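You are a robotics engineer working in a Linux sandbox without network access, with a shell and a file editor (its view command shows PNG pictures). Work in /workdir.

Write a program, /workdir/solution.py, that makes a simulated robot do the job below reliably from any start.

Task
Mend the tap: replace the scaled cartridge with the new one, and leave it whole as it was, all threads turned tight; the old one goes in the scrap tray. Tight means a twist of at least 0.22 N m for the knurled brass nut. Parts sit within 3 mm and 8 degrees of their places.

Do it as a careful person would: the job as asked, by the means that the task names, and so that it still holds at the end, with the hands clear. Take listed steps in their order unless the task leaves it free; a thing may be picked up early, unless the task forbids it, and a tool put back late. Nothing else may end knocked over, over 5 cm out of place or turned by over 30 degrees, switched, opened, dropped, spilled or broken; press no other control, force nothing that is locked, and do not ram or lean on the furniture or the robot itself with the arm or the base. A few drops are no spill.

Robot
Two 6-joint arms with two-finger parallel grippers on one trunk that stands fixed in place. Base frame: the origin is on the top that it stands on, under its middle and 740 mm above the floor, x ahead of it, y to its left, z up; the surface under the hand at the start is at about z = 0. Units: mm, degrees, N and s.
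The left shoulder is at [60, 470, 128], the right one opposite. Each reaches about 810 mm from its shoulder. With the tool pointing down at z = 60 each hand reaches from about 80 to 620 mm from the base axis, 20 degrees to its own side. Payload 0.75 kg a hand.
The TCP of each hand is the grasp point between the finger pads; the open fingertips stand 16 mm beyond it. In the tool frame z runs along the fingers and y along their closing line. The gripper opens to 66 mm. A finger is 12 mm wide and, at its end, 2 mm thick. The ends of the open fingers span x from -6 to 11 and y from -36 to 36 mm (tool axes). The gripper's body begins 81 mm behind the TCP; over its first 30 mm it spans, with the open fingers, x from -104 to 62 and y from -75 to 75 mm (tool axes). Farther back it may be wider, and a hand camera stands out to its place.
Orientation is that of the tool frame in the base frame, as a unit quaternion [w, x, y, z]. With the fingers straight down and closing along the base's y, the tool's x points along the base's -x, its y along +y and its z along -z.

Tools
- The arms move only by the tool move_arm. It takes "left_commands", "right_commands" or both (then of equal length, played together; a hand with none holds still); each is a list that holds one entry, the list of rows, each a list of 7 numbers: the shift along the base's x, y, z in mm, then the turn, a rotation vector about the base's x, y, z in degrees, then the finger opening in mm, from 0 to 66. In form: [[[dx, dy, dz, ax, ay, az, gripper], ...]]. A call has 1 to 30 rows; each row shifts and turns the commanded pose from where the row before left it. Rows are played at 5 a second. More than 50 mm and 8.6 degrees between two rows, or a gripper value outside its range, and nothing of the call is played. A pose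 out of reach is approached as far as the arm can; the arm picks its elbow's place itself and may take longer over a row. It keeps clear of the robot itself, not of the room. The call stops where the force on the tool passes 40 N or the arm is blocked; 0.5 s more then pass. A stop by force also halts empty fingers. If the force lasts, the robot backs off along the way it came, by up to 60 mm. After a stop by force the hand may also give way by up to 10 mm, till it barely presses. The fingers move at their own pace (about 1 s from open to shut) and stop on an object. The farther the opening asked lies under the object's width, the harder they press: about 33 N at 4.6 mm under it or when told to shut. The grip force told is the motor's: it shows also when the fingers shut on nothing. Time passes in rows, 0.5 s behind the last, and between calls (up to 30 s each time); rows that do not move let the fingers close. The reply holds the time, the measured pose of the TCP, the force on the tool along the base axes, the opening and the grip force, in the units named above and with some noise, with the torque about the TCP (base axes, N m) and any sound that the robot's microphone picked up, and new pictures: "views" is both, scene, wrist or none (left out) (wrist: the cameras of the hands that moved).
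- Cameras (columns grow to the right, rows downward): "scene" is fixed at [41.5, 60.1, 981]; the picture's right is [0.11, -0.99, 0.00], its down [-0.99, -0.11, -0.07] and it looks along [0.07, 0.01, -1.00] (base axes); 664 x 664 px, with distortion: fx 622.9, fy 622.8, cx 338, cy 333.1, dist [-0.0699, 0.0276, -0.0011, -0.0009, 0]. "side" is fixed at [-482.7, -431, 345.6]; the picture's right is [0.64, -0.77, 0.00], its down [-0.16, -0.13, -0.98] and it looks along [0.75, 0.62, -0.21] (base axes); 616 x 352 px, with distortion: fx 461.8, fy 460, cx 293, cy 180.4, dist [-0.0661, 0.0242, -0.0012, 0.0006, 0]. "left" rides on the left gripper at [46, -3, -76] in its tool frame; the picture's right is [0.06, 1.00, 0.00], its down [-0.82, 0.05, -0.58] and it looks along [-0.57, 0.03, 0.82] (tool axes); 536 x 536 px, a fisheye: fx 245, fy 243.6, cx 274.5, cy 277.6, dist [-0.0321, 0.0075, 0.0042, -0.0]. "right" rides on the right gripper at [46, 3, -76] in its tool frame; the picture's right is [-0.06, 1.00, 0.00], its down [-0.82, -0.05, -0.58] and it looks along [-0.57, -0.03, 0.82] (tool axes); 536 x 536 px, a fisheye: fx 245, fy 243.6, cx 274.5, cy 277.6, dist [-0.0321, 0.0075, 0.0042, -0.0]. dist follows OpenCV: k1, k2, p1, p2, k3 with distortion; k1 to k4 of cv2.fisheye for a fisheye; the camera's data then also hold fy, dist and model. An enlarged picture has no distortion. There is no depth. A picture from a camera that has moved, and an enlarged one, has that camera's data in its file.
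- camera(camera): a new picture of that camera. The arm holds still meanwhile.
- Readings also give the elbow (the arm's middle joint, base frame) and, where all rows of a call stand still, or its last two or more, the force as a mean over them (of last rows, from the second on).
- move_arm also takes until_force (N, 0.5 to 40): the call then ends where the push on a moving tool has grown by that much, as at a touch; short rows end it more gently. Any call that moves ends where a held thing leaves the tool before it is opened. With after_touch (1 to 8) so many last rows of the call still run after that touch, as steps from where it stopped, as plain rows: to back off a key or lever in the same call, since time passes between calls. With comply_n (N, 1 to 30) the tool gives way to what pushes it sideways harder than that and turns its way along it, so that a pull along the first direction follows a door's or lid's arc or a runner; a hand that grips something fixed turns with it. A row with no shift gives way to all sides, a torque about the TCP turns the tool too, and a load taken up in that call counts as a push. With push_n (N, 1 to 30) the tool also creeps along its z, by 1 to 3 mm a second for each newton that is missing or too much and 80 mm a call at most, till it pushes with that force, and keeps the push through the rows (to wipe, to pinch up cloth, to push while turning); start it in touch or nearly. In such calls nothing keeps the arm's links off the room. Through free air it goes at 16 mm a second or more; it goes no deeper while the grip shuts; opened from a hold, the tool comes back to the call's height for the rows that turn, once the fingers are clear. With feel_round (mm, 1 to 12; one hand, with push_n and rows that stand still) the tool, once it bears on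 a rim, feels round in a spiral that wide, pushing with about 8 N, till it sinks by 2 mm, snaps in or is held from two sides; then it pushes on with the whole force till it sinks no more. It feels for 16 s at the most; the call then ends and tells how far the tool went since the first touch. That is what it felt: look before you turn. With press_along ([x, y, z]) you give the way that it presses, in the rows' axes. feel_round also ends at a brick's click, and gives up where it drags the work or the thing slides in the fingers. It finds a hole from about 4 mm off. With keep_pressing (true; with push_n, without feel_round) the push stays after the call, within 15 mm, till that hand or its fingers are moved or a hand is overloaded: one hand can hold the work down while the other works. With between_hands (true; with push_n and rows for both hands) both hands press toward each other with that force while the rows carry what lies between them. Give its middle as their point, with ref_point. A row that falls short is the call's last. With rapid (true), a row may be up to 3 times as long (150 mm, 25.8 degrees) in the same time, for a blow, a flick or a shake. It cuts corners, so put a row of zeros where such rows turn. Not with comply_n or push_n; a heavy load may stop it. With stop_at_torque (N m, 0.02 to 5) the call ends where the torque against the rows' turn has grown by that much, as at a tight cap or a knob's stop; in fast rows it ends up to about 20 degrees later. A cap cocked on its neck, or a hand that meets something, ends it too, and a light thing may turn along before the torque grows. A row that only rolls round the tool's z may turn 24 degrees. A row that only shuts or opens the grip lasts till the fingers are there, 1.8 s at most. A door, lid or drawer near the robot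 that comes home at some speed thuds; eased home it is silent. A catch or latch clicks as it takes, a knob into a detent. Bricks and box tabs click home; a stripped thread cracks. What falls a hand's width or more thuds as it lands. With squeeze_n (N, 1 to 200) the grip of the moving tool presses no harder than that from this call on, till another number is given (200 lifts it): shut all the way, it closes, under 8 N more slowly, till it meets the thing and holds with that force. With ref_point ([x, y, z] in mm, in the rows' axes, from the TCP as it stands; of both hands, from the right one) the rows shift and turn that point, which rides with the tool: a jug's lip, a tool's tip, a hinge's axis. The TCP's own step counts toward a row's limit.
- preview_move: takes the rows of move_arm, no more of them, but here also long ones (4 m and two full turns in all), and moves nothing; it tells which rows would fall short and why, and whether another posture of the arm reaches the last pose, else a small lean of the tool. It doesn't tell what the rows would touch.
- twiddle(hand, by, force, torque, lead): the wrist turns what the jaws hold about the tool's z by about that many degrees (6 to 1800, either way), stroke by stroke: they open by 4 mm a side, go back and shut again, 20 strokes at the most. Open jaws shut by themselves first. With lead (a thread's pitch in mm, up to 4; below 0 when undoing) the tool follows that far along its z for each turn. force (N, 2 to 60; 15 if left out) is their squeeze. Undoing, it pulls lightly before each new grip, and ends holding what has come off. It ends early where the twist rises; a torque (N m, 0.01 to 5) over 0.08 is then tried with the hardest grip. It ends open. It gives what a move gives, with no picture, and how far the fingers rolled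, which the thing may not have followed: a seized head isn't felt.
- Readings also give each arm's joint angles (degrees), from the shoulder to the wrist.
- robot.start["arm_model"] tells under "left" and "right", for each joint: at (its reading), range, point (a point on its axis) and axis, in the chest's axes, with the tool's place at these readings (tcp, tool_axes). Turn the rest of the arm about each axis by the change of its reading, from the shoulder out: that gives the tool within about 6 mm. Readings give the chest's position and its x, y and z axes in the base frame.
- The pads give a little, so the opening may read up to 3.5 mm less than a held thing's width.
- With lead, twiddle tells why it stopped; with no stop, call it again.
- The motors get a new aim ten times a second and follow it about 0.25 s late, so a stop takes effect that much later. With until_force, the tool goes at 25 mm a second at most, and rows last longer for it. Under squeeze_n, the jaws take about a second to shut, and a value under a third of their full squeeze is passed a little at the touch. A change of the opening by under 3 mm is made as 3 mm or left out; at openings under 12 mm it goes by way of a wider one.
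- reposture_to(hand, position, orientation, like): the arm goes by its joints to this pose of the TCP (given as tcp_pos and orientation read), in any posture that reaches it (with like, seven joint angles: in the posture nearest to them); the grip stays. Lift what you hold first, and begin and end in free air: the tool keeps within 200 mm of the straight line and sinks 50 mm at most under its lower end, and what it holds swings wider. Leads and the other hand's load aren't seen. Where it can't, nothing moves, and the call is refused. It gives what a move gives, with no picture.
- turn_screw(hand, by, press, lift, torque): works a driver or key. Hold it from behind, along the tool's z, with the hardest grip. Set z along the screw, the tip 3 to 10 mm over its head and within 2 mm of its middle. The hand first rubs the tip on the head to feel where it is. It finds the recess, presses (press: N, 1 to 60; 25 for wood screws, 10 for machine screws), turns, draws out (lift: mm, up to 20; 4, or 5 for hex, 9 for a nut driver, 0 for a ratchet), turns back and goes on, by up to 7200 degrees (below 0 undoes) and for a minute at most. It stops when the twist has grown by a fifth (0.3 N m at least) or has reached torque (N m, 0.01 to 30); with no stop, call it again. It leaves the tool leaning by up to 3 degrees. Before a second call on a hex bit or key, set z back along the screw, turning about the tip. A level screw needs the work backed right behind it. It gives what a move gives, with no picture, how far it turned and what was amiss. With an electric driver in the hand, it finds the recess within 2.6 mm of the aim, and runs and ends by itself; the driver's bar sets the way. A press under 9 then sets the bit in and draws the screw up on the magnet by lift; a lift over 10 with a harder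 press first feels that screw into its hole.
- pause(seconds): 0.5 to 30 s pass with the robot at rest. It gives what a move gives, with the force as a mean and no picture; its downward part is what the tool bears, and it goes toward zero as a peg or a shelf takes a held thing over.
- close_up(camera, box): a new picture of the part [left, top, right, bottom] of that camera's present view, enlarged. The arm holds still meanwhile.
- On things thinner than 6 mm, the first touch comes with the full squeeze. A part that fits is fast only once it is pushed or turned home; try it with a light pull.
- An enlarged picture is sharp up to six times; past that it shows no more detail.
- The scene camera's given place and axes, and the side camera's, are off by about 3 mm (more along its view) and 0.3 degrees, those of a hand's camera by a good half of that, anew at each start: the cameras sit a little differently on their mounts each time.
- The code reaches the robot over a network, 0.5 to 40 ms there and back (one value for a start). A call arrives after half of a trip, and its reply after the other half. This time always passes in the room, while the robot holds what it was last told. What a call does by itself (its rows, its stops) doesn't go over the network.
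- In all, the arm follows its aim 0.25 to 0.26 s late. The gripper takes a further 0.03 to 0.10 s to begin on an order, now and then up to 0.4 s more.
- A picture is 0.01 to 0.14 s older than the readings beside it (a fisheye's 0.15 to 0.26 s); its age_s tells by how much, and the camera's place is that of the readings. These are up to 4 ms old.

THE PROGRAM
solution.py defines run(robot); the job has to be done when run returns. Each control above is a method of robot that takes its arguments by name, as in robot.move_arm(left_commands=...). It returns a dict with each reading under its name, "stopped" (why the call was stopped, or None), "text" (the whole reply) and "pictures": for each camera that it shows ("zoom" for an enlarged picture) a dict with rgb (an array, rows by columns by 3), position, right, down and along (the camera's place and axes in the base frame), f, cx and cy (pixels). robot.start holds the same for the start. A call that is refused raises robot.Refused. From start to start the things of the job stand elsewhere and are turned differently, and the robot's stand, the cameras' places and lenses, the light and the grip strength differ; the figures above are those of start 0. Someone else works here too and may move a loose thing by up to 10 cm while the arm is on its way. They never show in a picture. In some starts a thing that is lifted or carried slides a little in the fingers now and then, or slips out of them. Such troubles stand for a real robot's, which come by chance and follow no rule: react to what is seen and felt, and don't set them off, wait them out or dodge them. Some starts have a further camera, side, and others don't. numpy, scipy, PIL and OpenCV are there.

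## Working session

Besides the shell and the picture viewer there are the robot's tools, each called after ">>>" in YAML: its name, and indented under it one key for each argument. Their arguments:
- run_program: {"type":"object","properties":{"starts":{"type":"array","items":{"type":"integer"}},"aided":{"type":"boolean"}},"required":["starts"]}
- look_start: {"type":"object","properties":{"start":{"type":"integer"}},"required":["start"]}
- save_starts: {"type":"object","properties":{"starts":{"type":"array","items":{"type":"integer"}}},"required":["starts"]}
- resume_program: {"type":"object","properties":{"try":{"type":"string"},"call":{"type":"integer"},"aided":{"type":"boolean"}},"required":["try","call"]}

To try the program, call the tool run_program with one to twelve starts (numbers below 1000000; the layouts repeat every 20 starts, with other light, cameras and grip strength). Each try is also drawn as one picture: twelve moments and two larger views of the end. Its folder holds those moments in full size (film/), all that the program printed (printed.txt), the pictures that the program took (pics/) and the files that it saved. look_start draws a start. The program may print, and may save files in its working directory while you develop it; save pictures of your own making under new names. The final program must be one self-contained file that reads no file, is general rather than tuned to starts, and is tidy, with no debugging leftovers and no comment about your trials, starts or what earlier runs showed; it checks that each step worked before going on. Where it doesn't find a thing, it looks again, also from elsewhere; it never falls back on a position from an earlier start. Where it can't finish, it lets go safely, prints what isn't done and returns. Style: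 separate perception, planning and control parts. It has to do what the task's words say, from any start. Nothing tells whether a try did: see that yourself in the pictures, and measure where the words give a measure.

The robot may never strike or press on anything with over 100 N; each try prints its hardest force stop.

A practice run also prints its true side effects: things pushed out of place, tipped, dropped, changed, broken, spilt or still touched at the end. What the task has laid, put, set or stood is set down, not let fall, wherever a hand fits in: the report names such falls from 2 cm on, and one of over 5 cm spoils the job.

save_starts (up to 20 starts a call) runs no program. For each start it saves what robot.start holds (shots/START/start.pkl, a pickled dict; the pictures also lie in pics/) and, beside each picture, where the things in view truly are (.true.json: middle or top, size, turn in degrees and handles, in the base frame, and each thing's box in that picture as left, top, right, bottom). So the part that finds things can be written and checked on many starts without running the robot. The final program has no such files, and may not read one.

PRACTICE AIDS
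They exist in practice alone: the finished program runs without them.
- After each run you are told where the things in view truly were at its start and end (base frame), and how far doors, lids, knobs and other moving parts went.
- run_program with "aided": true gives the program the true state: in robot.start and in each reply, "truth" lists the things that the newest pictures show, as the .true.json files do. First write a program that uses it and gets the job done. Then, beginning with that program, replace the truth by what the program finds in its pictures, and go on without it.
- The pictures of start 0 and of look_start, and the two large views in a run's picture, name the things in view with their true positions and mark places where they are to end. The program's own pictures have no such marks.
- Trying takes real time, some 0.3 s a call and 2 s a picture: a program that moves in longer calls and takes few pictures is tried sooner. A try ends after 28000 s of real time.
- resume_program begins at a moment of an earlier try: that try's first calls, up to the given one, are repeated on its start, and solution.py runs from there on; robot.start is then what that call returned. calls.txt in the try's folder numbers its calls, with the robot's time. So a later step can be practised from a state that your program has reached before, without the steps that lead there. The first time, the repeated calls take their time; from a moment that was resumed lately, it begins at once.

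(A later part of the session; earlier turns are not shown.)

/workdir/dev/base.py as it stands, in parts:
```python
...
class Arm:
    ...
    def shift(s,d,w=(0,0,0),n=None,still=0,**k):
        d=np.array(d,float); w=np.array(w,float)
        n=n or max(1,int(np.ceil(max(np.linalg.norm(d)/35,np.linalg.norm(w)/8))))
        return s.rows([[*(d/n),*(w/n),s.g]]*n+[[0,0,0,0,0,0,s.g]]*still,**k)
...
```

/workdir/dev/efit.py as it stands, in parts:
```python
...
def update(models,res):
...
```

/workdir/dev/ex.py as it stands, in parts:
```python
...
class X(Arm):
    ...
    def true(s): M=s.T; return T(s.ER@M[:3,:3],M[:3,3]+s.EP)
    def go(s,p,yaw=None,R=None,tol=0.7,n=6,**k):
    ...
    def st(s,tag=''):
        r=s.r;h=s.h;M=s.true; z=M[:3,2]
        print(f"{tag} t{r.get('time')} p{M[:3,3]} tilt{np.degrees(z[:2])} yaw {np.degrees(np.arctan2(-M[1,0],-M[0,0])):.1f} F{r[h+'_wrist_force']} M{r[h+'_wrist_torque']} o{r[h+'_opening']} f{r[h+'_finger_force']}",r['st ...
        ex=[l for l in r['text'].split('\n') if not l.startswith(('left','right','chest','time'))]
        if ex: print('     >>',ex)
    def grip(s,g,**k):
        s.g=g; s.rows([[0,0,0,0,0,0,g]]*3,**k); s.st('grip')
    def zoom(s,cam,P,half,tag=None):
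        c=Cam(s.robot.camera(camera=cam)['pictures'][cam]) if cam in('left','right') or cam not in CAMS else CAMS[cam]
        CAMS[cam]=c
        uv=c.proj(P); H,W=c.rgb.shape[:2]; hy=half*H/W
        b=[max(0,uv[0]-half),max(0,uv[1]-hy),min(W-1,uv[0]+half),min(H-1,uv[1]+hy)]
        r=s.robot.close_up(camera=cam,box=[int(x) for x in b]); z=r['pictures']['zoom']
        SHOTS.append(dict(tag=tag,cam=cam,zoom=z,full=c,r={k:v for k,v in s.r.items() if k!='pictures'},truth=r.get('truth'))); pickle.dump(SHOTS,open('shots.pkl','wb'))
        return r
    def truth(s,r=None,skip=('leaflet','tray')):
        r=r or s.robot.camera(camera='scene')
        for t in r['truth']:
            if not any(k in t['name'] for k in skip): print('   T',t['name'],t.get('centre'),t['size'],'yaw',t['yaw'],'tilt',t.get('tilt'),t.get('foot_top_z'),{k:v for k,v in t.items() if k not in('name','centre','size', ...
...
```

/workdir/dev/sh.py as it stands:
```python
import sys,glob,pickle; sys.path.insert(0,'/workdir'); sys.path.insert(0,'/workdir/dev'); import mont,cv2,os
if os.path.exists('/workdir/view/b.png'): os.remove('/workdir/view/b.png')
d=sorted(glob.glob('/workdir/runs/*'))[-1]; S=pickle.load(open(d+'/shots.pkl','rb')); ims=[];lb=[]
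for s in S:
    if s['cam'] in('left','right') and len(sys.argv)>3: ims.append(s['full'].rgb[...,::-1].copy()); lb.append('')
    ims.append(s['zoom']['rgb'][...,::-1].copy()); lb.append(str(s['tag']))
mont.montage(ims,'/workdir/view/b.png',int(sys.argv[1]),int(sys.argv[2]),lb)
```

View /workdir/view/b.png

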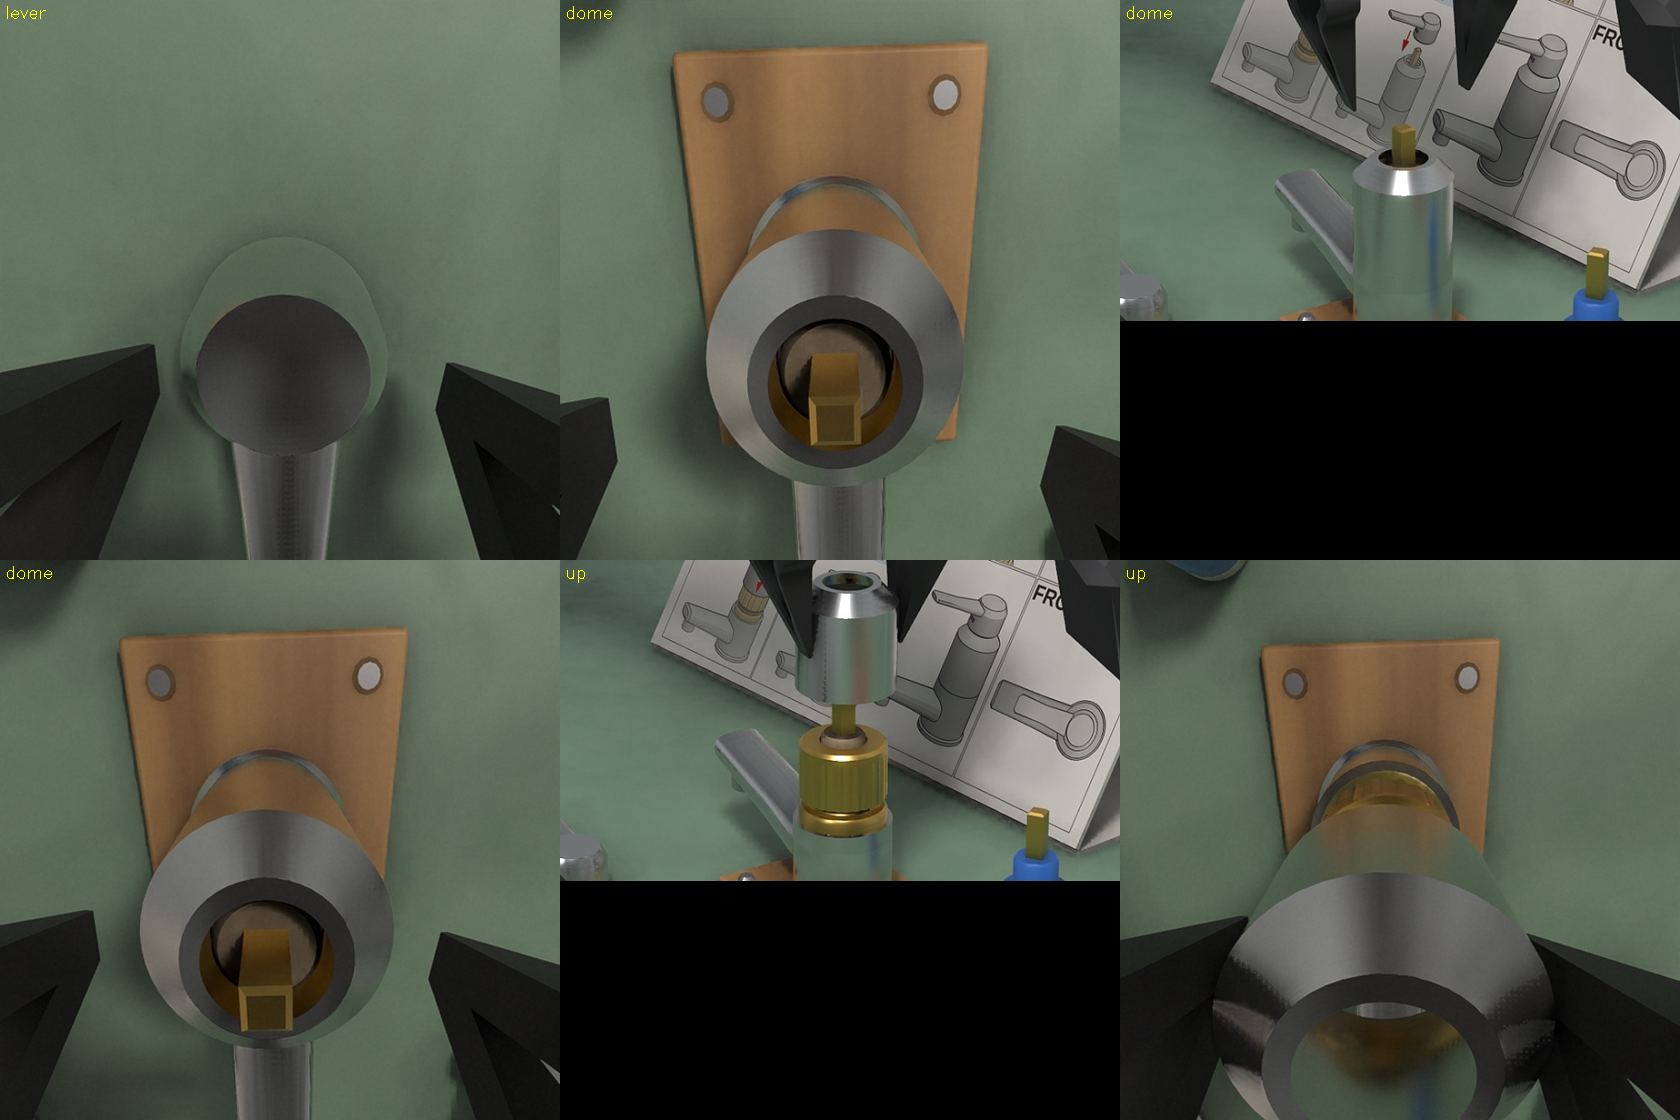

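```bash
cd /workdir; cat >> dev/ex.py <<'E'
def resume(robot):
    r=robot.pause(seconds=0.5); robot.start.update(r)
    L=X(robot,'left'); R=X(robot,'right')
    for a in(L,R):
        if r[a.h+'_finger_force']>3: a.g=0
    return L,R
def put(L,x,y,h,yaw,g):
    L.go([x,y,L.true[2,3]],yaw,n=1); L.go([x,y,h+10],yaw,n=3)
    L.shift([0,0,-20],n=10,until_force=6); L.st('touch'); L.grip(g); L.shift([0,0,50]); L.g=66
E
cat > solution.py <<'E'
import sys; sys.path.insert(0,'/workdir/dev')
from ex import *
def run(robot):
    L,R=resume(robot); x,y=221,50
    L.shift([0,0,30]); put(L,110,70,42,85,66); L.zoom('left',[110,70,40],100,'dome')
    L.go([110,70,170],85,n=1); L.go([x,y,160],85,n=1);L.go([x,y,130],85); L.zoom('left',[x,y,80],90,'nut'); L.zoom('side',[x,y,90],52,'nut')
    L.go([x,y,130],0); L.zoom('left',[x,y,80],90,'nut')
    L.go([x,y,96],0); L.grip(0); L.zoom('left',[x,y,80],90,'nut')
    for i in range(8):
        L.shift([0,0,0],[0,0,8],still=1); L.st('turn')
    L.truth(robot.camera(camera='side'))
    L.r=robot.twiddle(hand='left',by=-360,lead=-2,force=30); L.st('twiddle')
    L.zoom('side',[x,y,90],52,'nut');L.truth(robot.camera(camera='side'))
E
```

```text
(no output)
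```

>>> resume_program:
  try: "runs/007_start4"
  call: 93
  aided: true

```text
start 4: the program ran to its end; ended at 168 s after 52 calls; force stops 0; side effects: none; picture: runs/008_start4/film.png
truly, at the start (base frame, mm): cartridge middle [280.0, -47.0, 43.0], turned -145.0 degrees; chrome dome cover middle [221.0, 50.0, 87.0], turned -180.0 degrees; chrome tap lever middle [221.0, 82.0, 135.0], turned -180.0 degrees; scrap tray top [211.0, -273.0, 4.0], turned -92.0 degrees; tap leaflet middle [439.0, 258.0, 133.0], turned -83.0 degrees; scrap tray middle [211.0, -273.0, 15.0], turned -92.0 degrees
truly, at the end (base frame, mm): cartridge middle [280.0, -47.0, 43.0], turned -145.0 degrees; red clamp ring middle [221.0, 50.0, 94.0], turned -180.0 degrees; knurled brass nut middle [221.0, 50.0, 89.0], turned -118.0 degrees; chrome dome cover middle [108.0, 68.0, 29.0], turned 180.0 degrees; chrome tap lever middle [109.0, 182.0, 18.0], turned 174.0 degrees; scaled cartridge middle [221.0, 49.0, 91.0], turned -180.0 degrees; scrap tray top [211.0, -273.0, 4.0], turned -92.0 degrees; tap leaflet middle [439.0, 258.0, 133.0], turned -83.0 degrees; scrap tray middle [211.0, -273.0, 15.0], turned -92.0 degrees
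65.9 f0.0 
go(5) t102.8 p[220.8  50.6 128.3] tilt[-0.12  0.29] yaw -0.1 F[1.4, -3.9, -0.1] M[-0.05, -0.01, -0.05] o65.9 f0.0 
go(5) t108.4 p[221.2  48.5  95.7] tilt[-0.25 -0.28] yaw 0.1 F[-1.2, 1.6, 0.8] M[0.08, 0.02, 0.03] o65.9 f0.1 
grip t110.0 p[221.3  49.9  95.6] tilt[-0.24  0.18] yaw 0.0 F[-1.0, 4.9, 1.3] M[-0.27, 0.16, -0.02] o45.4 f26.8 
turn t111.0 p[221.3  49.9  95.6] tilt[-0.1   0.16] yaw 7.4 F[-0.1, 4.1, 4.4] M[-0.16, 0.15, -0.19] o45.4 f26.7 
turn t111.9 p[221.3  50.   95.5] tilt[-0.19  0.  ] yaw 15.4 F[1.1, 0.8, 7.0] M[0.59, 0.2, -0.12] o45.4 f27.2 
turn t112.8 p[221.3  50.   95.6] tilt[-0.18 -0.02] yaw 23.5 F[0.6, 0.0, 5.8] M[0.64, 0.2, -0.08] o45.4 f26.9 
turn t113.7 p[221.3  50.1  95.4] tilt[ 0.02 -0.34] yaw 31.5 F[-0.5, -1.1, 6.3] M[0.58, 0.38, -0.08] o45.4 f27.0 
turn t114.6 p[221.2  50.2  95.3] tilt[ 0.14 -0.67] yaw 39.9 F[0.6, -0.8, 6.1] M[0.62, 0.41, -0.06] o45.4 f26.9 
turn t115.5 p[221.2  50.2  95.3] tilt[ 0.17 -0.65] yaw 47.6 F[-1.6, 3.3, 3.4] M[0.03, 0.16, -0.05] o45.4 f26.6 
turn t116.5 p[221.2  50.3  95.3] tilt[ 0.44 -0.63] yaw 56.1 F[0.3, -0.2, 5.4] M[0.39, 0.6, -0.08] o45.4 f26.6 
turn t117.4 p[221.1  50.3  95.2] tilt[ 0.58 -1.04] yaw 63.8 F[1.1, 0.2, 6.5] M[0.44, 0.59, -0.08] o45.4 f26.6 
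   T cartridge [280.0, -47.0, 43.0] [35.0, 38.0, 86.0] yaw -145.0 tilt 0 [0.0, 86.0] 
   T red clamp ring [221.0, 50.0, 94.0] [34.0, 34.0, 8.0] yaw -180.0 tilt 0 [90.0, 98.0] 
   T knurled brass nut [221.0, 50.0, 88.0] [46.0, 46.0, 32.0] yaw -116.0 tilt 0 [72.0, 104.0] 
   T chrome dome cover [108.0, 68.0, 29.0] [52.0, 52.0, 58.0] yaw 180.0 tilt 0 [0.0, 58.0] 
   T chrome tap lever [109.0, 182.0, 18.0] [40.0, 104.0, 37.0] yaw 174.0 tilt 0 [0.0, 37.0] 
   T scaled cartridge [221.0, 49.0, 91.0] [35.0, 38.0, 86.0] yaw -180.0 tilt 0 [48.0, 134.0] 
twiddle t167.9 p[222.4  53.   94.6] tilt[ 0.71 -1.47] yaw 62.1 F[0.2, -0.8, 0.4] M[0.05, 0.0, 0.02] o66.1 f0.0 
     >> ['fingers rolled: -360.0', 'strokes: 3']
   T cartridge [280.0, -47.0, 43.0] [35.0, 38.0, 86.0] yaw -145.0 tilt 0 [0.0, 86.0] 
   T red clamp ring [221.0, 50.0, 94.0] [34.0, 34.0, 8.0] yaw -180.0 tilt 0 [90.0, 98.0] 
   T knurled brass nut [221.0, 50.0, 89.0] [46.0, 46.0, 32.0] yaw -118.0 tilt 0 [73.0, 105.0] 
   T chrome dome cover [108.0, 68.0, 29.0] [52.0, 52.0, 58.0] yaw 180.0 tilt 0 [0.0, 58.0] 
   T chrome tap lever [109.0, 182.0, 18.0] [40.0, 104.0, 37.0] yaw 174.0 tilt 0 [0.0, 37.0] 
   T scaled cartridge [221.0, 49.0, 91.0] [35.0, 38.0, 86.0] yaw -180.0 tilt 0 [48.0, 134.0]
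```

```bash
cd /workdir; python3 dev/sh.py 3 560; ls runs | tail -1; head -12 $(ls -d runs/* | tail -1)/printed.txt; tail -8 $(ls -d runs/* | tail -1)/calls.txt
```

```text
008_start4
go(0) t78.1 p[112.1  69.4 215.6] tilt[ 0.54 -0.42] yaw 85.4 F[1.7, -6.5, 1.5] M[0.07, 0.04, -0.03] o51.8 f26.5 
go(2) t81.7 p[109.1  71.1  50.9] tilt[0.01 0.35] yaw 85.0 F[-0.8, 4.0, -0.2] M[-0.06, -0.05, 0.02] o51.8 f27.3 
touch t84.3 p[109.4  66.5  41.2] tilt[-0.04 -0.62] yaw 84.9 F[-0.6, 0.2, 1.8] M[-0.04, -0.06, -0.01] o51.8 f26.3 stopped in row 10 (left hand): the force on the tool changed by as much as was asked; the commanded pose now lies on the row's line, as far along as the tool got
     >> ["stopped in row 10 (left hand): the force on the tool changed by as much as was asked; the commanded pose now lies on the row's line, as far along as the tool got"]
grip t85.6 p[109.3  66.6  41.2] tilt[-0.04 -0.62] yaw 84.9 F[-0.8, -0.8, -0.1] M[0.0, -0.06, 0.02] o65.9 f0.1 
go(0) t87.9 p[110.4  66.6 172.1] tilt[-0.01 -0.14] yaw 84.9 F[-0.5, 0.7, -3.0] M[-0.07, 0.02, -0.03] o65.9 f0.0 
go(0) t89.4 p[219.1  51.3 167.1] tilt[ 0.  -1.2] yaw 85.3 F[-2.4, 5.4, -1.7] M[-0.01, -0.04, 0.04] o65.9 f0.2 
go(5) t95.1 p[220.9  50.5 128.5] tilt[0.09 0.26] yaw 84.9 F[-0.4, 1.4, 0.5] M[-0.04, 0.02, 0.01] o65.9 f0.0 
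go(5) t102.8 p[220.8  50.6 128.3] tilt[-0.12  0.29] yaw -0.1 F[1.4, -3.9, -0.1] M[-0.05, -0.01, -0.05] o65.9 f0.0 
go(5) t108.4 p[221.2  48.5  95.7] tilt[-0.25 -0.28] yaw 0.1 F[-1.2, 1.6, 0.8] M[0.08, 0.02, 0.03] o65.9 f0.1 
grip t110.0 p[221.3  49.9  95.6] tilt[-0.24  0.18] yaw 0.0 F[-1.0, 4.9, 1.3] M[-0.27, 0.16, -0.02] o45.4 f26.8 
turn t111.0 p[221.3  49.9  95.6] tilt[-0.1   0.16] yaw 7.4 F[-0.1, 4.1, 4.4] M[-0.16, 0.15, -0.19] o45.4 f26.7 
138 114.6 s move_arm
139 115.5 s move_arm
140 116.5 s move_arm
141 117.4 s move_arm
142 117.4 s camera
143 167.9 s twiddle
144 167.9 s close_up
145 168.0 s camera
```

View /workdir/view/b.png

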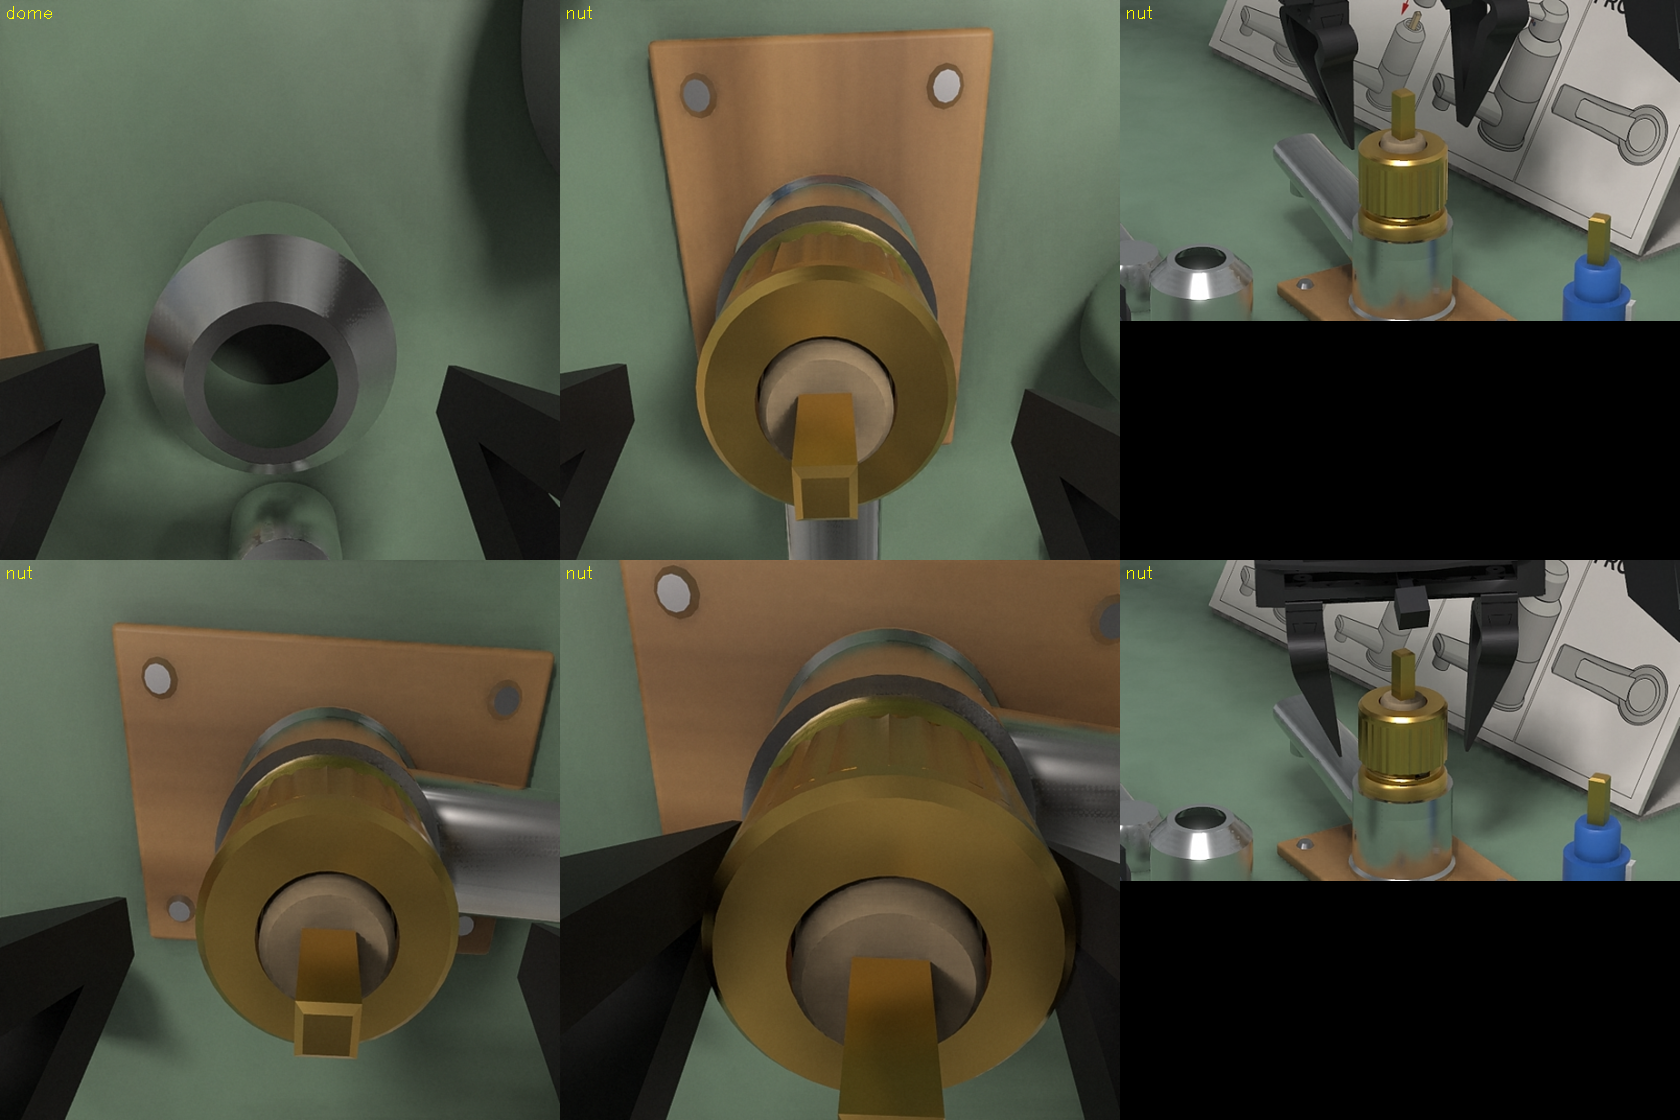

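```bash
cd /workdir; cat > solution.py <<'E'
import sys; sys.path.insert(0,'/workdir/dev')
from ex import *
def run(robot):
    L,R=resume(robot); x,y=221,50
    for k in range(6):
        L.go([x,y,97+k*1.5],62,n=3)
        L.r=robot.twiddle(hand='left',by=-360,lead=-1.5,force=30); L.st('twiddle')
        L.truth(robot.camera(camera='side'),skip=('leaflet','tray','chrome','cartridge'))
        if L.r['left_finger_force']>3: break
    L.zoom('side',[x,y,90],52,'nut')
    L.g=0
    for i in range(4):
        L.shift([0,0,15],still=1); L.st('up')
    L.zoom('side',[x,y,110],52,'up'); L.zoom('left',[x,y,130],100,'up'); L.truth(robot.camera(camera='side'))
E
```

```text
(no output)
```

>>> resume_program:
  try: "runs/008_start4"
  call: 145
  aided: true

```text
start 4: the program ran to its end; ended at 530 s after 41 calls; force stops 1, the hardest at 43 N; side effects: tap nut is still touched; picture: runs/009_start4/film.png
truly, at the start (base frame, mm): cartridge middle [280.0, -47.0, 43.0], turned -145.0 degrees; chrome dome cover middle [221.0, 50.0, 87.0], turned -180.0 degrees; chrome tap lever middle [221.0, 82.0, 135.0], turned -180.0 degrees; scrap tray top [211.0, -273.0, 4.0], turned -92.0 degrees; tap leaflet middle [439.0, 258.0, 133.0], turned -83.0 degrees; scrap tray middle [211.0, -273.0, 15.0], turned -92.0 degrees
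truly, at the end (base frame, mm): cartridge middle [280.0, -47.0, 43.0], turned -145.0 degrees; red clamp ring middle [221.0, 51.0, 94.0], turned -176.0 degrees; knurled brass nut middle [221.0, 49.0, 138.0], turned -149.0 degrees; chrome dome cover middle [108.0, 68.0, 29.0], turned 180.0 degrees; chrome tap lever middle [109.0, 182.0, 18.0], turned 174.0 degrees; scaled cartridge middle [221.0, 49.0, 91.0], turned -177.0 degrees; scrap tray top [211.0, -273.0, 4.0], turned -92.0 degrees; tap leaflet middle [439.0, 258.0, 133.0], turned -83.0 degrees; scrap tray middle [211.0, -273.0, 15.0], turned -92.0 degrees
, 0.4, 1.1] M[0.05, 0.0, 0.06] o65.5 f0.0 
     >> ['stops so far: 1, the hardest at 43 N']
twiddle t412.4 p[221.1  50.2 100. ] tilt[-0.78  0.36] yaw 67.8 F[-0.5, -1.8, -0.1] M[0.06, 0.05, 0.05] o65.9 f0.0 
     >> ['stops so far: 1, the hardest at 43 N', 'fingers rolled: -273.0', 'strokes: 4']
   T knurled brass nut [221.0, 50.0, 92.0] [46.0, 46.0, 32.0] yaw -147.0 tilt 0 [76.0, 108.0] 
go(2) t415.2 p[221.4  50.7 101.1] tilt[-0.32  0.32] yaw 61.8 F[2.3, -3.6, -1.3] M[-0.02, -0.03, 0.05] o65.9 f0.0 
     >> ['stops so far: 1, the hardest at 43 N']
twiddle t487.2 p[222.5  52.5  96.8] tilt[ 0.22 -0.8 ] yaw 60.1 F[1.3, -1.6, 1.0] M[0.05, 0.0, 0.05] o65.5 f0.2 
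     >> ['stops so far: 1, the hardest at 43 N', 'fingers rolled: -360.0', 'strokes: 4']
   T knurled brass nut [221.0, 50.0, 92.0] [46.0, 46.0, 32.0] yaw -149.0 tilt 0 [76.0, 108.0] 
go(2) t490.0 p[221.   50.  105.1] tilt[-0.05  0.08] yaw 62.1 F[-2.2, 4.8, 0.2] M[0.04, -0.03, -0.05] o65.5 f0.1 
     >> ['stops so far: 1, the hardest at 43 N']
twiddle t526.0 p[221.3  50.4 107.1] tilt[0.05 0.15] yaw 61.4 F[-0.9, 0.4, 0.3] M[0.07, 0.04, 0.0] o66.1 f0.0 
     >> ['stops so far: 1, the hardest at 43 N', 'fingers rolled: -360.0', 'strokes: 3']
   T knurled brass nut [221.0, 50.0, 92.0] [46.0, 46.0, 32.0] yaw -149.0 tilt 0 [76.0, 108.0] 
up t527.5 p[221.5  51.2 114.4] tilt[-0.09  0.86] yaw 61.4 F[0.2, -1.4, -2.5] M[-0.02, -0.03, -0.02] o45.5 f27.0 
     >> ['stops so far: 1, the hardest at 43 N']
up t528.4 p[221.1  52.6 126.1] tilt[-0.43  1.45] yaw 61.3 F[0.1, 0.3, -3.3] M[-0.03, -0.07, -0.02] o45.5 f26.9 
     >> ['stops so far: 1, the hardest at 43 N']
up t529.3 p[221.5  51.4 140.4] tilt[-0.43  1.45] yaw 61.3 F[0.3, 0.2, -3.9] M[-0.03, 0.0, 0.0] o45.5 f27.5 
     >> ['stops so far: 1, the hardest at 43 N']
up t530.2 p[221.9  50.7 155.4] tilt[-0.43  1.45] yaw 61.3 F[0.3, -0.4, -2.9] M[-0.05, -0.02, -0.04] o45.5 f27.1 
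     >> ['stops so far: 1, the hardest at 43 N']
   T cartridge [280.0, -47.0, 43.0] [35.0, 38.0, 86.0] yaw -145.0 tilt 0 [0.0, 86.0] 
   T red clamp ring [221.0, 51.0, 94.0] [34.0, 34.0, 8.0] yaw -176.0 tilt 0 [90.0, 98.0] 
   T knurled brass nut [221.0, 49.0, 138.0] [46.0, 46.0, 32.0] yaw -149.0 tilt 2 [121.0, 155.0] 
   T chrome dome cover [108.0, 68.0, 29.0] [52.0, 52.0, 58.0] yaw 180.0 tilt 0 [0.0, 58.0] 
   T chrome tap lever [109.0, 182.0, 18.0] [40.0, 104.0, 37.0] yaw 174.0 tilt 0 [0.0, 37.0] 
   T scaled cartridge [221.0, 49.0, 91.0] [35.0, 38.0, 86.0] yaw -177.0 tilt 0 [48.0, 134.0]
```

```bash
cd /workdir; python3 dev/sh.py 3 560; ls runs | tail -1; head -12 $(ls -d runs/* | tail -1)/printed.txt; tail -3 $(ls -d runs/* | tail -1)/calls.txt
```

```text
009_start4
go(2) t171.8 p[221.9  49.7  97.3] tilt[0.11 0.04] yaw 61.9 F[-2.7, 4.8, 0.4] M[-0.04, -0.02, -0.01] o66.1 f0.2 
twiddle t206.1 p[220.1  48.4  98.2] tilt[-0.15  0.29] yaw 61.0 F[-0.7, 1.7, 0.2] M[0.0, -0.05, 0.01] o66.1 f0.0 
     >> ['fingers rolled: -360.0', 'strokes: 3']
   T knurled brass nut [221.0, 50.0, 91.0] [46.0, 46.0, 32.0] yaw -119.0 tilt 0 [75.0, 107.0] 
go(2) t208.9 p[220.6  49.4  95.4] tilt[-0.06  0.07] yaw 62.2 F[1.4, -6.7, -0.3] M[0.06, -0.02, 0.02] o66.1 f0.1 
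twiddle t265.2 p[208.   57.6  86.3] tilt[-2.97  3.71] yaw 105.4 F[0.3, 0.3, -0.4] M[0.1, 0.1, 0.04] o65.9 f0.2 the force on the tool passed its limit at 43 N (the readings are from after the stop); the commanded pose is now the measured one
     >> ['stops so far: 1, the hardest at 43 N', 'stopped: the force on the tool passed its limit at 43 N (the readings are from after the stop); the commanded pose is now the measured one', 'fingers rolled: -201.0', 'strokes: 3']
   T knurled brass nut [221.0, 50.0, 92.0] [46.0, 46.0, 32.0] yaw 105.0 tilt 0 [76.0, 108.0] 
go(2) t269.0 p[221.1  48.4 101.4] tilt[ 0.01 -0.02] yaw 61.8 F[2.2, -2.8, -1.0] M[0.05, -0.04, 0.0] o65.9 f0.2 
     >> ['stops so far: 1, the hardest at 43 N']
twiddle t338.9 p[221.5  48.4  92. ] tilt[-0.22 -1.53] yaw 106.9 F[0.0, -0.2, 0.3] M[0.05, -0.02, -0.05] o65.5 f0.1 
     >> ['stops so far: 1, the hardest at 43 N', 'fingers rolled: -202.0', 'strokes: 4']
184 530.3 s camera
185 530.3 s close_up
186 530.3 s camera
```

View /workdir/view/b.png

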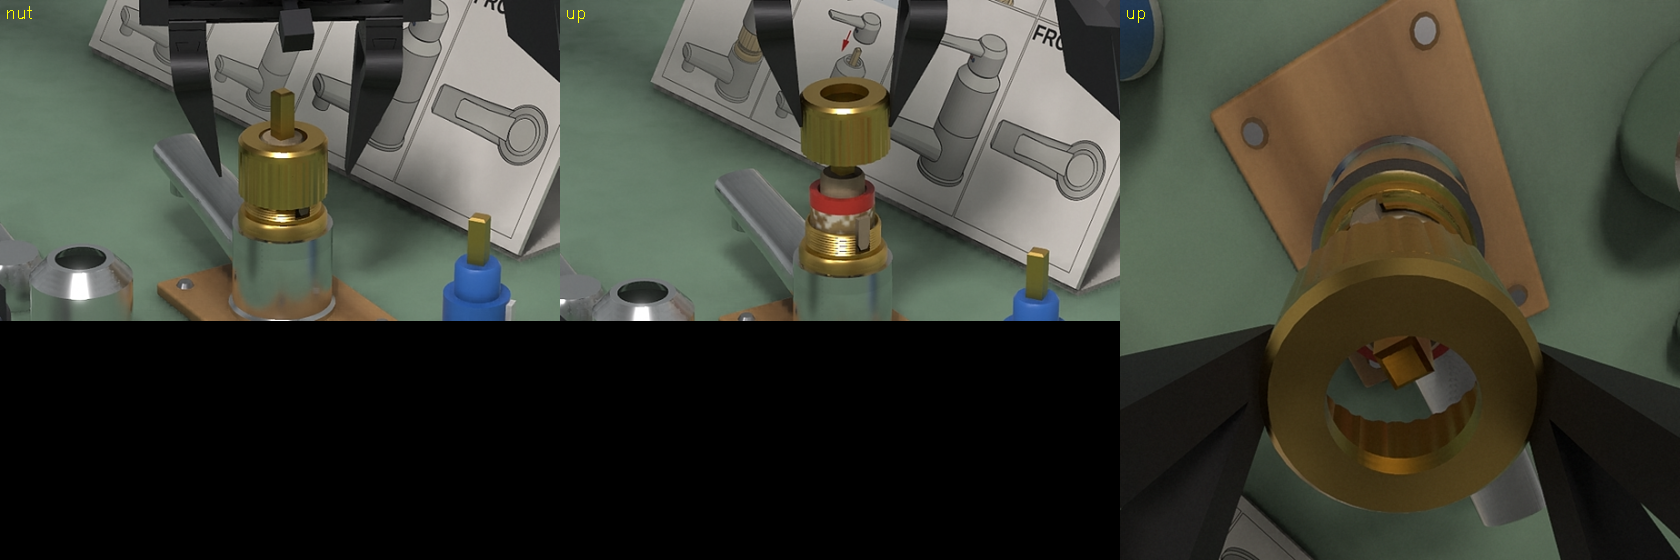

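```bash
cd /workdir; sed -i "s/'chest','time'))\]/'chest','time','stop'))]/" dev/ex.py; cat > solution.py <<'E'
import sys; sys.path.insert(0,'/workdir/dev')
from ex import *
def run(robot):
    L,R=resume(robot); x,y=221,50
    L.shift([0,0,40]); put(L,310,110,32,60,60); L.zoom('left',[310,110,30],100,'nut')
    L.go([310,110,170],60,n=1); L.go([x,y,160],85,n=1);L.go([x,y,130],85); L.zoom('left',[x,y,80],80,'ring'); L.zoom('side',[x,y,90],52,'ring')
    L.go([x,y,108],85); L.g=45; L.go([x,y,108],85); L.grip(0); L.zoom('left',[x,y,80],90,'ring'); L.zoom('side',[x,y,90],52,'ring')
    for i in range(6):
        L.shift([0,0,5],still=1); L.st('up')
    L.shift([0,0,35]);  L.zoom('left',[x,y,130],100,'up'); L.truth(robot.camera(camera='side'),skip=('leaflet','tray','chrome'))
E
```

```text
(no output)
```

>>> resume_program:
  try: "runs/009_start4"
  call: 186
  aided: true

```text
start 4: the program ran to its end; ended at 567 s after 46 calls; force stops 1, the hardest at 43 N; side effects: tap ring is still touched; picture: runs/010_start4/film.png
truly, at the start (base frame, mm): cartridge middle [280.0, -47.0, 43.0], turned -145.0 degrees; chrome dome cover middle [221.0, 50.0, 87.0], turned -180.0 degrees; chrome tap lever middle [221.0, 82.0, 135.0], turned -180.0 degrees; scrap tray top [211.0, -273.0, 4.0], turned -92.0 degrees; tap leaflet middle [439.0, 258.0, 133.0], turned -83.0 degrees; scrap tray middle [211.0, -273.0, 15.0], turned -92.0 degrees
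truly, at the end (base frame, mm): cartridge middle [280.0, -47.0, 43.0], turned -145.0 degrees; red clamp ring middle [221.0, 49.0, 156.0], turned -176.0 degrees; knurled brass nut middle [310.0, 110.0, 16.0], turned -151.0 degrees; chrome dome cover middle [108.0, 68.0, 29.0], turned 180.0 degrees; chrome tap lever middle [109.0, 182.0, 18.0], turned 174.0 degrees; scaled cartridge middle [221.0, 49.0, 91.0], turned -177.0 degrees; scrap tray top [211.0, -273.0, 4.0], turned -92.0 degrees; scrap tray middle [211.0, -273.0, 15.0], turned -92.0 degrees; tap leaflet middle [439.0, 258.0, 133.0], turned -83.0 degrees
go(0) t533.8 p[308.8 107.5 201.9] tilt[-0.04 -0.81] yaw 60.1 F[4.5, -6.4, 0.9] M[0.05, 0.02, 0.07] o45.5 f26.6 
go(2) t537.5 p[308.5 111.6  41.5] tilt[-0.18  0.16] yaw 59.8 F[-2.6, 4.3, -0.7] M[-0.06, -0.03, -0.01] o45.5 f26.8 
touch t539.7 p[310.7 109.1  33.6] tilt[ 0.04 -0.24] yaw 59.9 F[-0.3, 0.7, -0.7] M[-0.07, 0.02, 0.07] o45.5 f26.9 stopped in row 9 (left hand): the force on the tool changed by as much as was asked; the commanded pose now lies on the row's line, as far along as the tool got
grip t541.1 p[310.5 109.6  33.6] tilt[ 0.08 -0.09] yaw 59.9 F[0.3, -0.5, -0.1] M[-0.05, 0.0, 0.09] o59.6 f0.0 
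go(0) t543.4 p[313.2 109.5 169.8] tilt[-0.09  0.21] yaw 60.2 F[0.2, 0.5, -2.5] M[-0.04, -0.04, -0.05] o65.5 f0.0 
go(0) t544.9 p[220.7  49.8 169. ] tilt[ 1.55 -1.2 ] yaw 84.7 F[-2.5, 5.4, -2.2] M[-0.04, -0.03, -0.05] o65.5 f0.1 
go(3) t547.8 p[220.5  49.8 129.4] tilt[0.08 0.1 ] yaw 85.1 F[0.6, -2.4, 2.0] M[0.02, 0.06, 0.04] o65.5 f0.1 
go(5) t553.5 p[220.8  50.6 105.6] tilt[-0.24  0.27] yaw 85.5 F[-0.8, 0.5, -0.7] M[-0.03, -0.07, 0.05] o65.5 f0.0 
go(5) t559.0 p[222.   49.4 108.4] tilt[ 0.23 -0.23] yaw 84.9 F[1.4, -3.3, -0.8] M[0.0, -0.03, -0.02] o44.6 f0.1 
grip t560.5 p[221.1  49.6 108.6] tilt[-0.01 -0.14] yaw 85.0 F[0.3, -1.0, 0.4] M[-0.04, 0.02, -0.06] o33.7 f26.6 
up t561.5 p[220.4  50.4 111.4] tilt[-0.24  0.12] yaw 85.0 F[-0.1, 0.1, -2.5] M[-0.05, -0.02, -0.07] o33.7 f26.6 
up t562.4 p[220.4  50.5 114.6] tilt[-0.31  0.37] yaw 85.0 F[0.2, -0.1, -2.1] M[-0.05, 0.01, -0.06] o33.7 f26.7 
up t563.4 p[220.7  49.8 121.1] tilt[-0.23  0.28] yaw 85.0 F[0.7, -1.1, -2.6] M[-0.08, -0.02, -0.04] o33.7 f26.9 
up t564.3 p[220.6  50.1 124.8] tilt[-0.31  0.37] yaw 85.0 F[0.5, -1.4, -3.2] M[-0.05, 0.01, -0.04] o33.7 f27.2 
up t565.2 p[220.9  49.1 130.2] tilt[-0.31  0.37] yaw 85.0 F[0.7, -0.7, -2.5] M[-0.04, -0.03, -0.05] o33.7 f26.5 
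up t566.1 p[220.7  49.5 134.8] tilt[-0.31  0.37] yaw 85.0 F[0.9, -0.2, -2.1] M[-0.06, -0.02, -0.05] o33.7 f27.4 
   T cartridge [280.0, -47.0, 43.0] [35.0, 38.0, 86.0] yaw -145.0 tilt 0 [0.0, 86.0] 
   T red clamp ring [221.0, 49.0, 156.0] [34.0, 34.0, 8.0] yaw -176.0 tilt 1 [152.0, 161.0] 
   T knurled brass nut [310.0, 110.0, 16.0] [46.0, 46.0, 32.0] yaw -151.0 tilt 0 [0.0, 32.0] 
   T scaled cartridge [221.0, 49.0, 91.0] [35.0, 38.0, 86.0] yaw -177.0 tilt 0 [48.0, 134.0]
```

```bash
cd /workdir; python3 dev/sh.py 3 560; ls runs | tail -1; head -8 $(ls -d runs/* | tail -1)/printed.txt; tail -1 $(ls -d runs/* | tail -1)/calls.txt
```

```text
010_start4
go(0) t533.8 p[308.8 107.5 201.9] tilt[-0.04 -0.81] yaw 60.1 F[4.5, -6.4, 0.9] M[0.05, 0.02, 0.07] o45.5 f26.6 
go(2) t537.5 p[308.5 111.6  41.5] tilt[-0.18  0.16] yaw 59.8 F[-2.6, 4.3, -0.7] M[-0.06, -0.03, -0.01] o45.5 f26.8 
touch t539.7 p[310.7 109.1  33.6] tilt[ 0.04 -0.24] yaw 59.9 F[-0.3, 0.7, -0.7] M[-0.07, 0.02, 0.07] o45.5 f26.9 stopped in row 9 (left hand): the force on the tool changed by as much as was asked; the commanded pose now lies on the row's line, as far along as the tool got
grip t541.1 p[310.5 109.6  33.6] tilt[ 0.08 -0.09] yaw 59.9 F[0.3, -0.5, -0.1] M[-0.05, 0.0, 0.09] o59.6 f0.0 
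go(0) t543.4 p[313.2 109.5 169.8] tilt[-0.09  0.21] yaw 60.2 F[0.2, 0.5, -2.5] M[-0.04, -0.04, -0.05] o65.5 f0.0 
go(0) t544.9 p[220.7  49.8 169. ] tilt[ 1.55 -1.2 ] yaw 84.7 F[-2.5, 5.4, -2.2] M[-0.04, -0.03, -0.05] o65.5 f0.1 
go(3) t547.8 p[220.5  49.8 129.4] tilt[0.08 0.1 ] yaw 85.1 F[0.6, -2.4, 2.0] M[0.02, 0.06, 0.04] o65.5 f0.1 
go(5) t553.5 p[220.8  50.6 105.6] tilt[-0.24  0.27] yaw 85.5 F[-0.8, 0.5, -0.7] M[-0.03, -0.07, 0.05] o65.5 f0.0 
232 566.9 s camera
```

View /workdir/view/b.png

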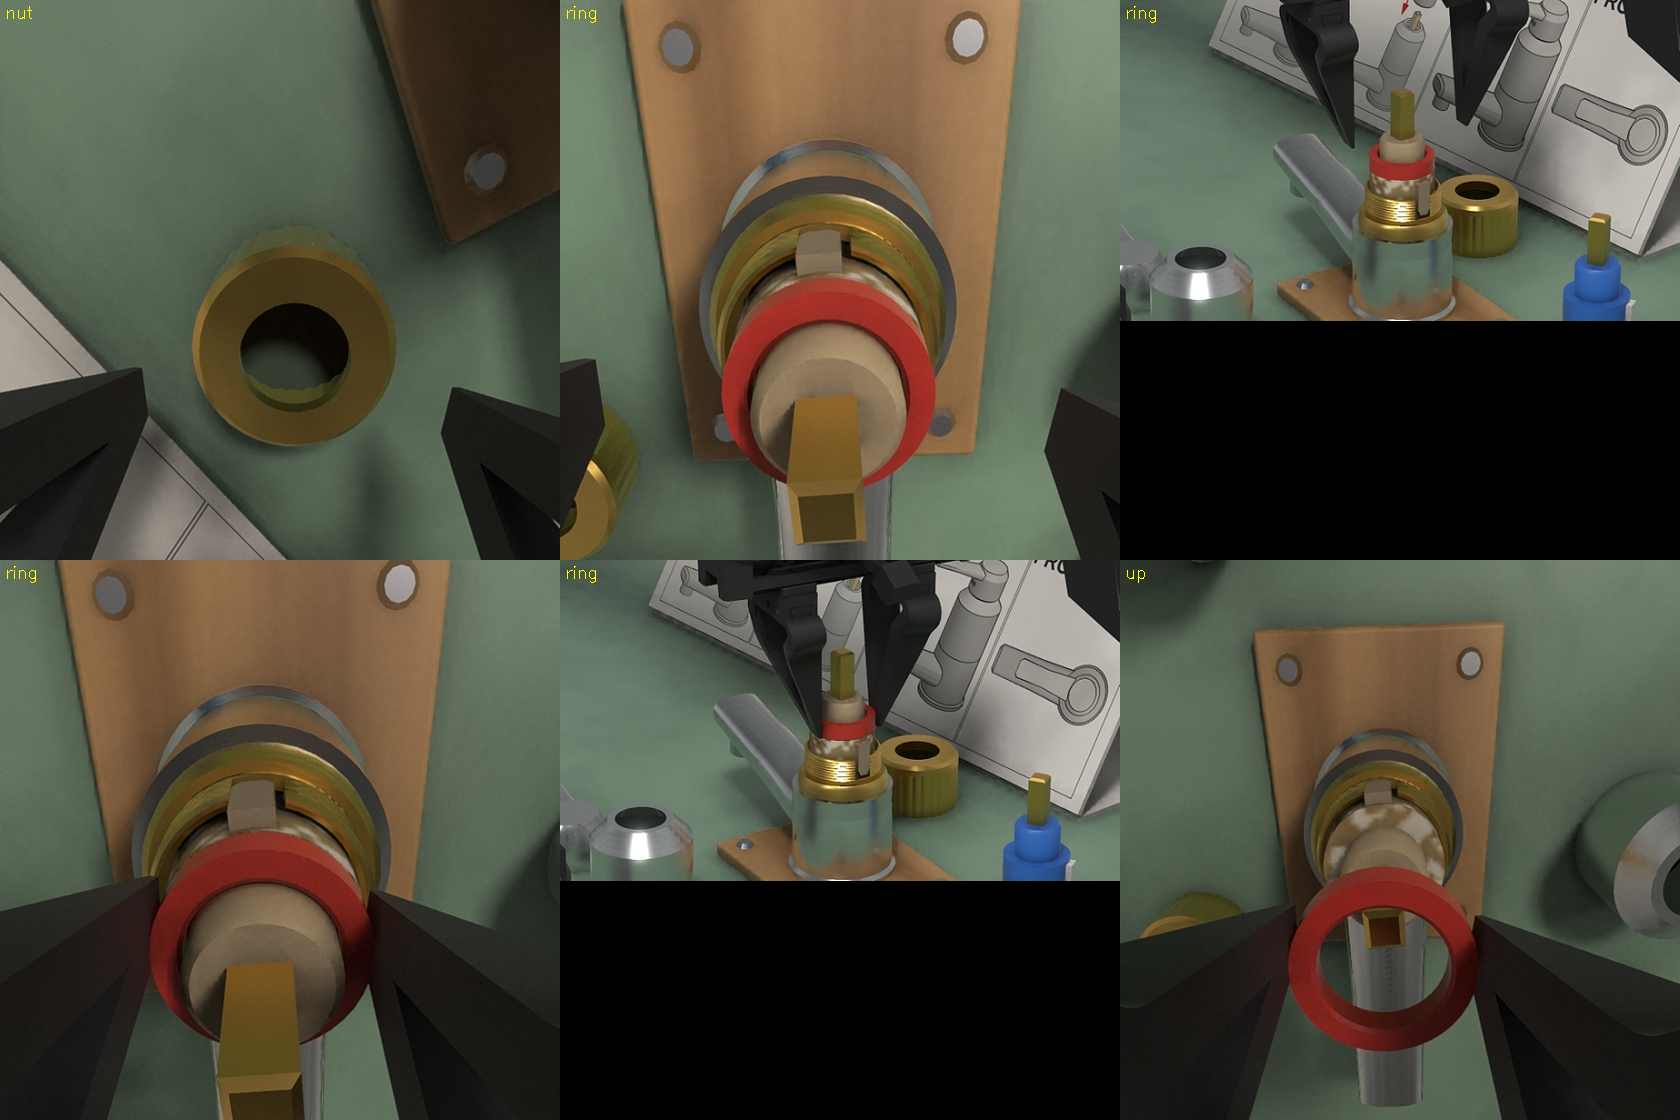

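```bash
cd /workdir; cat > solution.py <<'E'
import sys; sys.path.insert(0,'/workdir/dev')
from ex import *
def run(robot):
    L,R=resume(robot); x,y=221,50
    put(L,140,-20,18,85,50); L.zoom('left',[140,-20,5],70,'ring')
    L.go([140,-20,170],85,n=1); L.go([x,y,160],85,n=2); L.zoom('left',[x,y,80],80,'cart'); L.g=30
    L.go([x,y,127],90); L.grip(0); L.zoom('left',[x,y,80],90,'cart'); L.zoom('side',[x,y,100],52,'cart')
    for i in range(8):
        L.shift([0,0,5],still=1); L.st('up')
    L.shift([0,0,15]);  L.zoom('left',[x,y,130],100,'up');L.zoom('side',[x,y,100],52,'cart'); L.truth(robot.camera(camera='side'),skip=('leaflet','tray','chrome'))
    L.shift([70,0,0]); L.zoom('left',[x,y,70],70,'neck')
E
```

```text
(no output)
```

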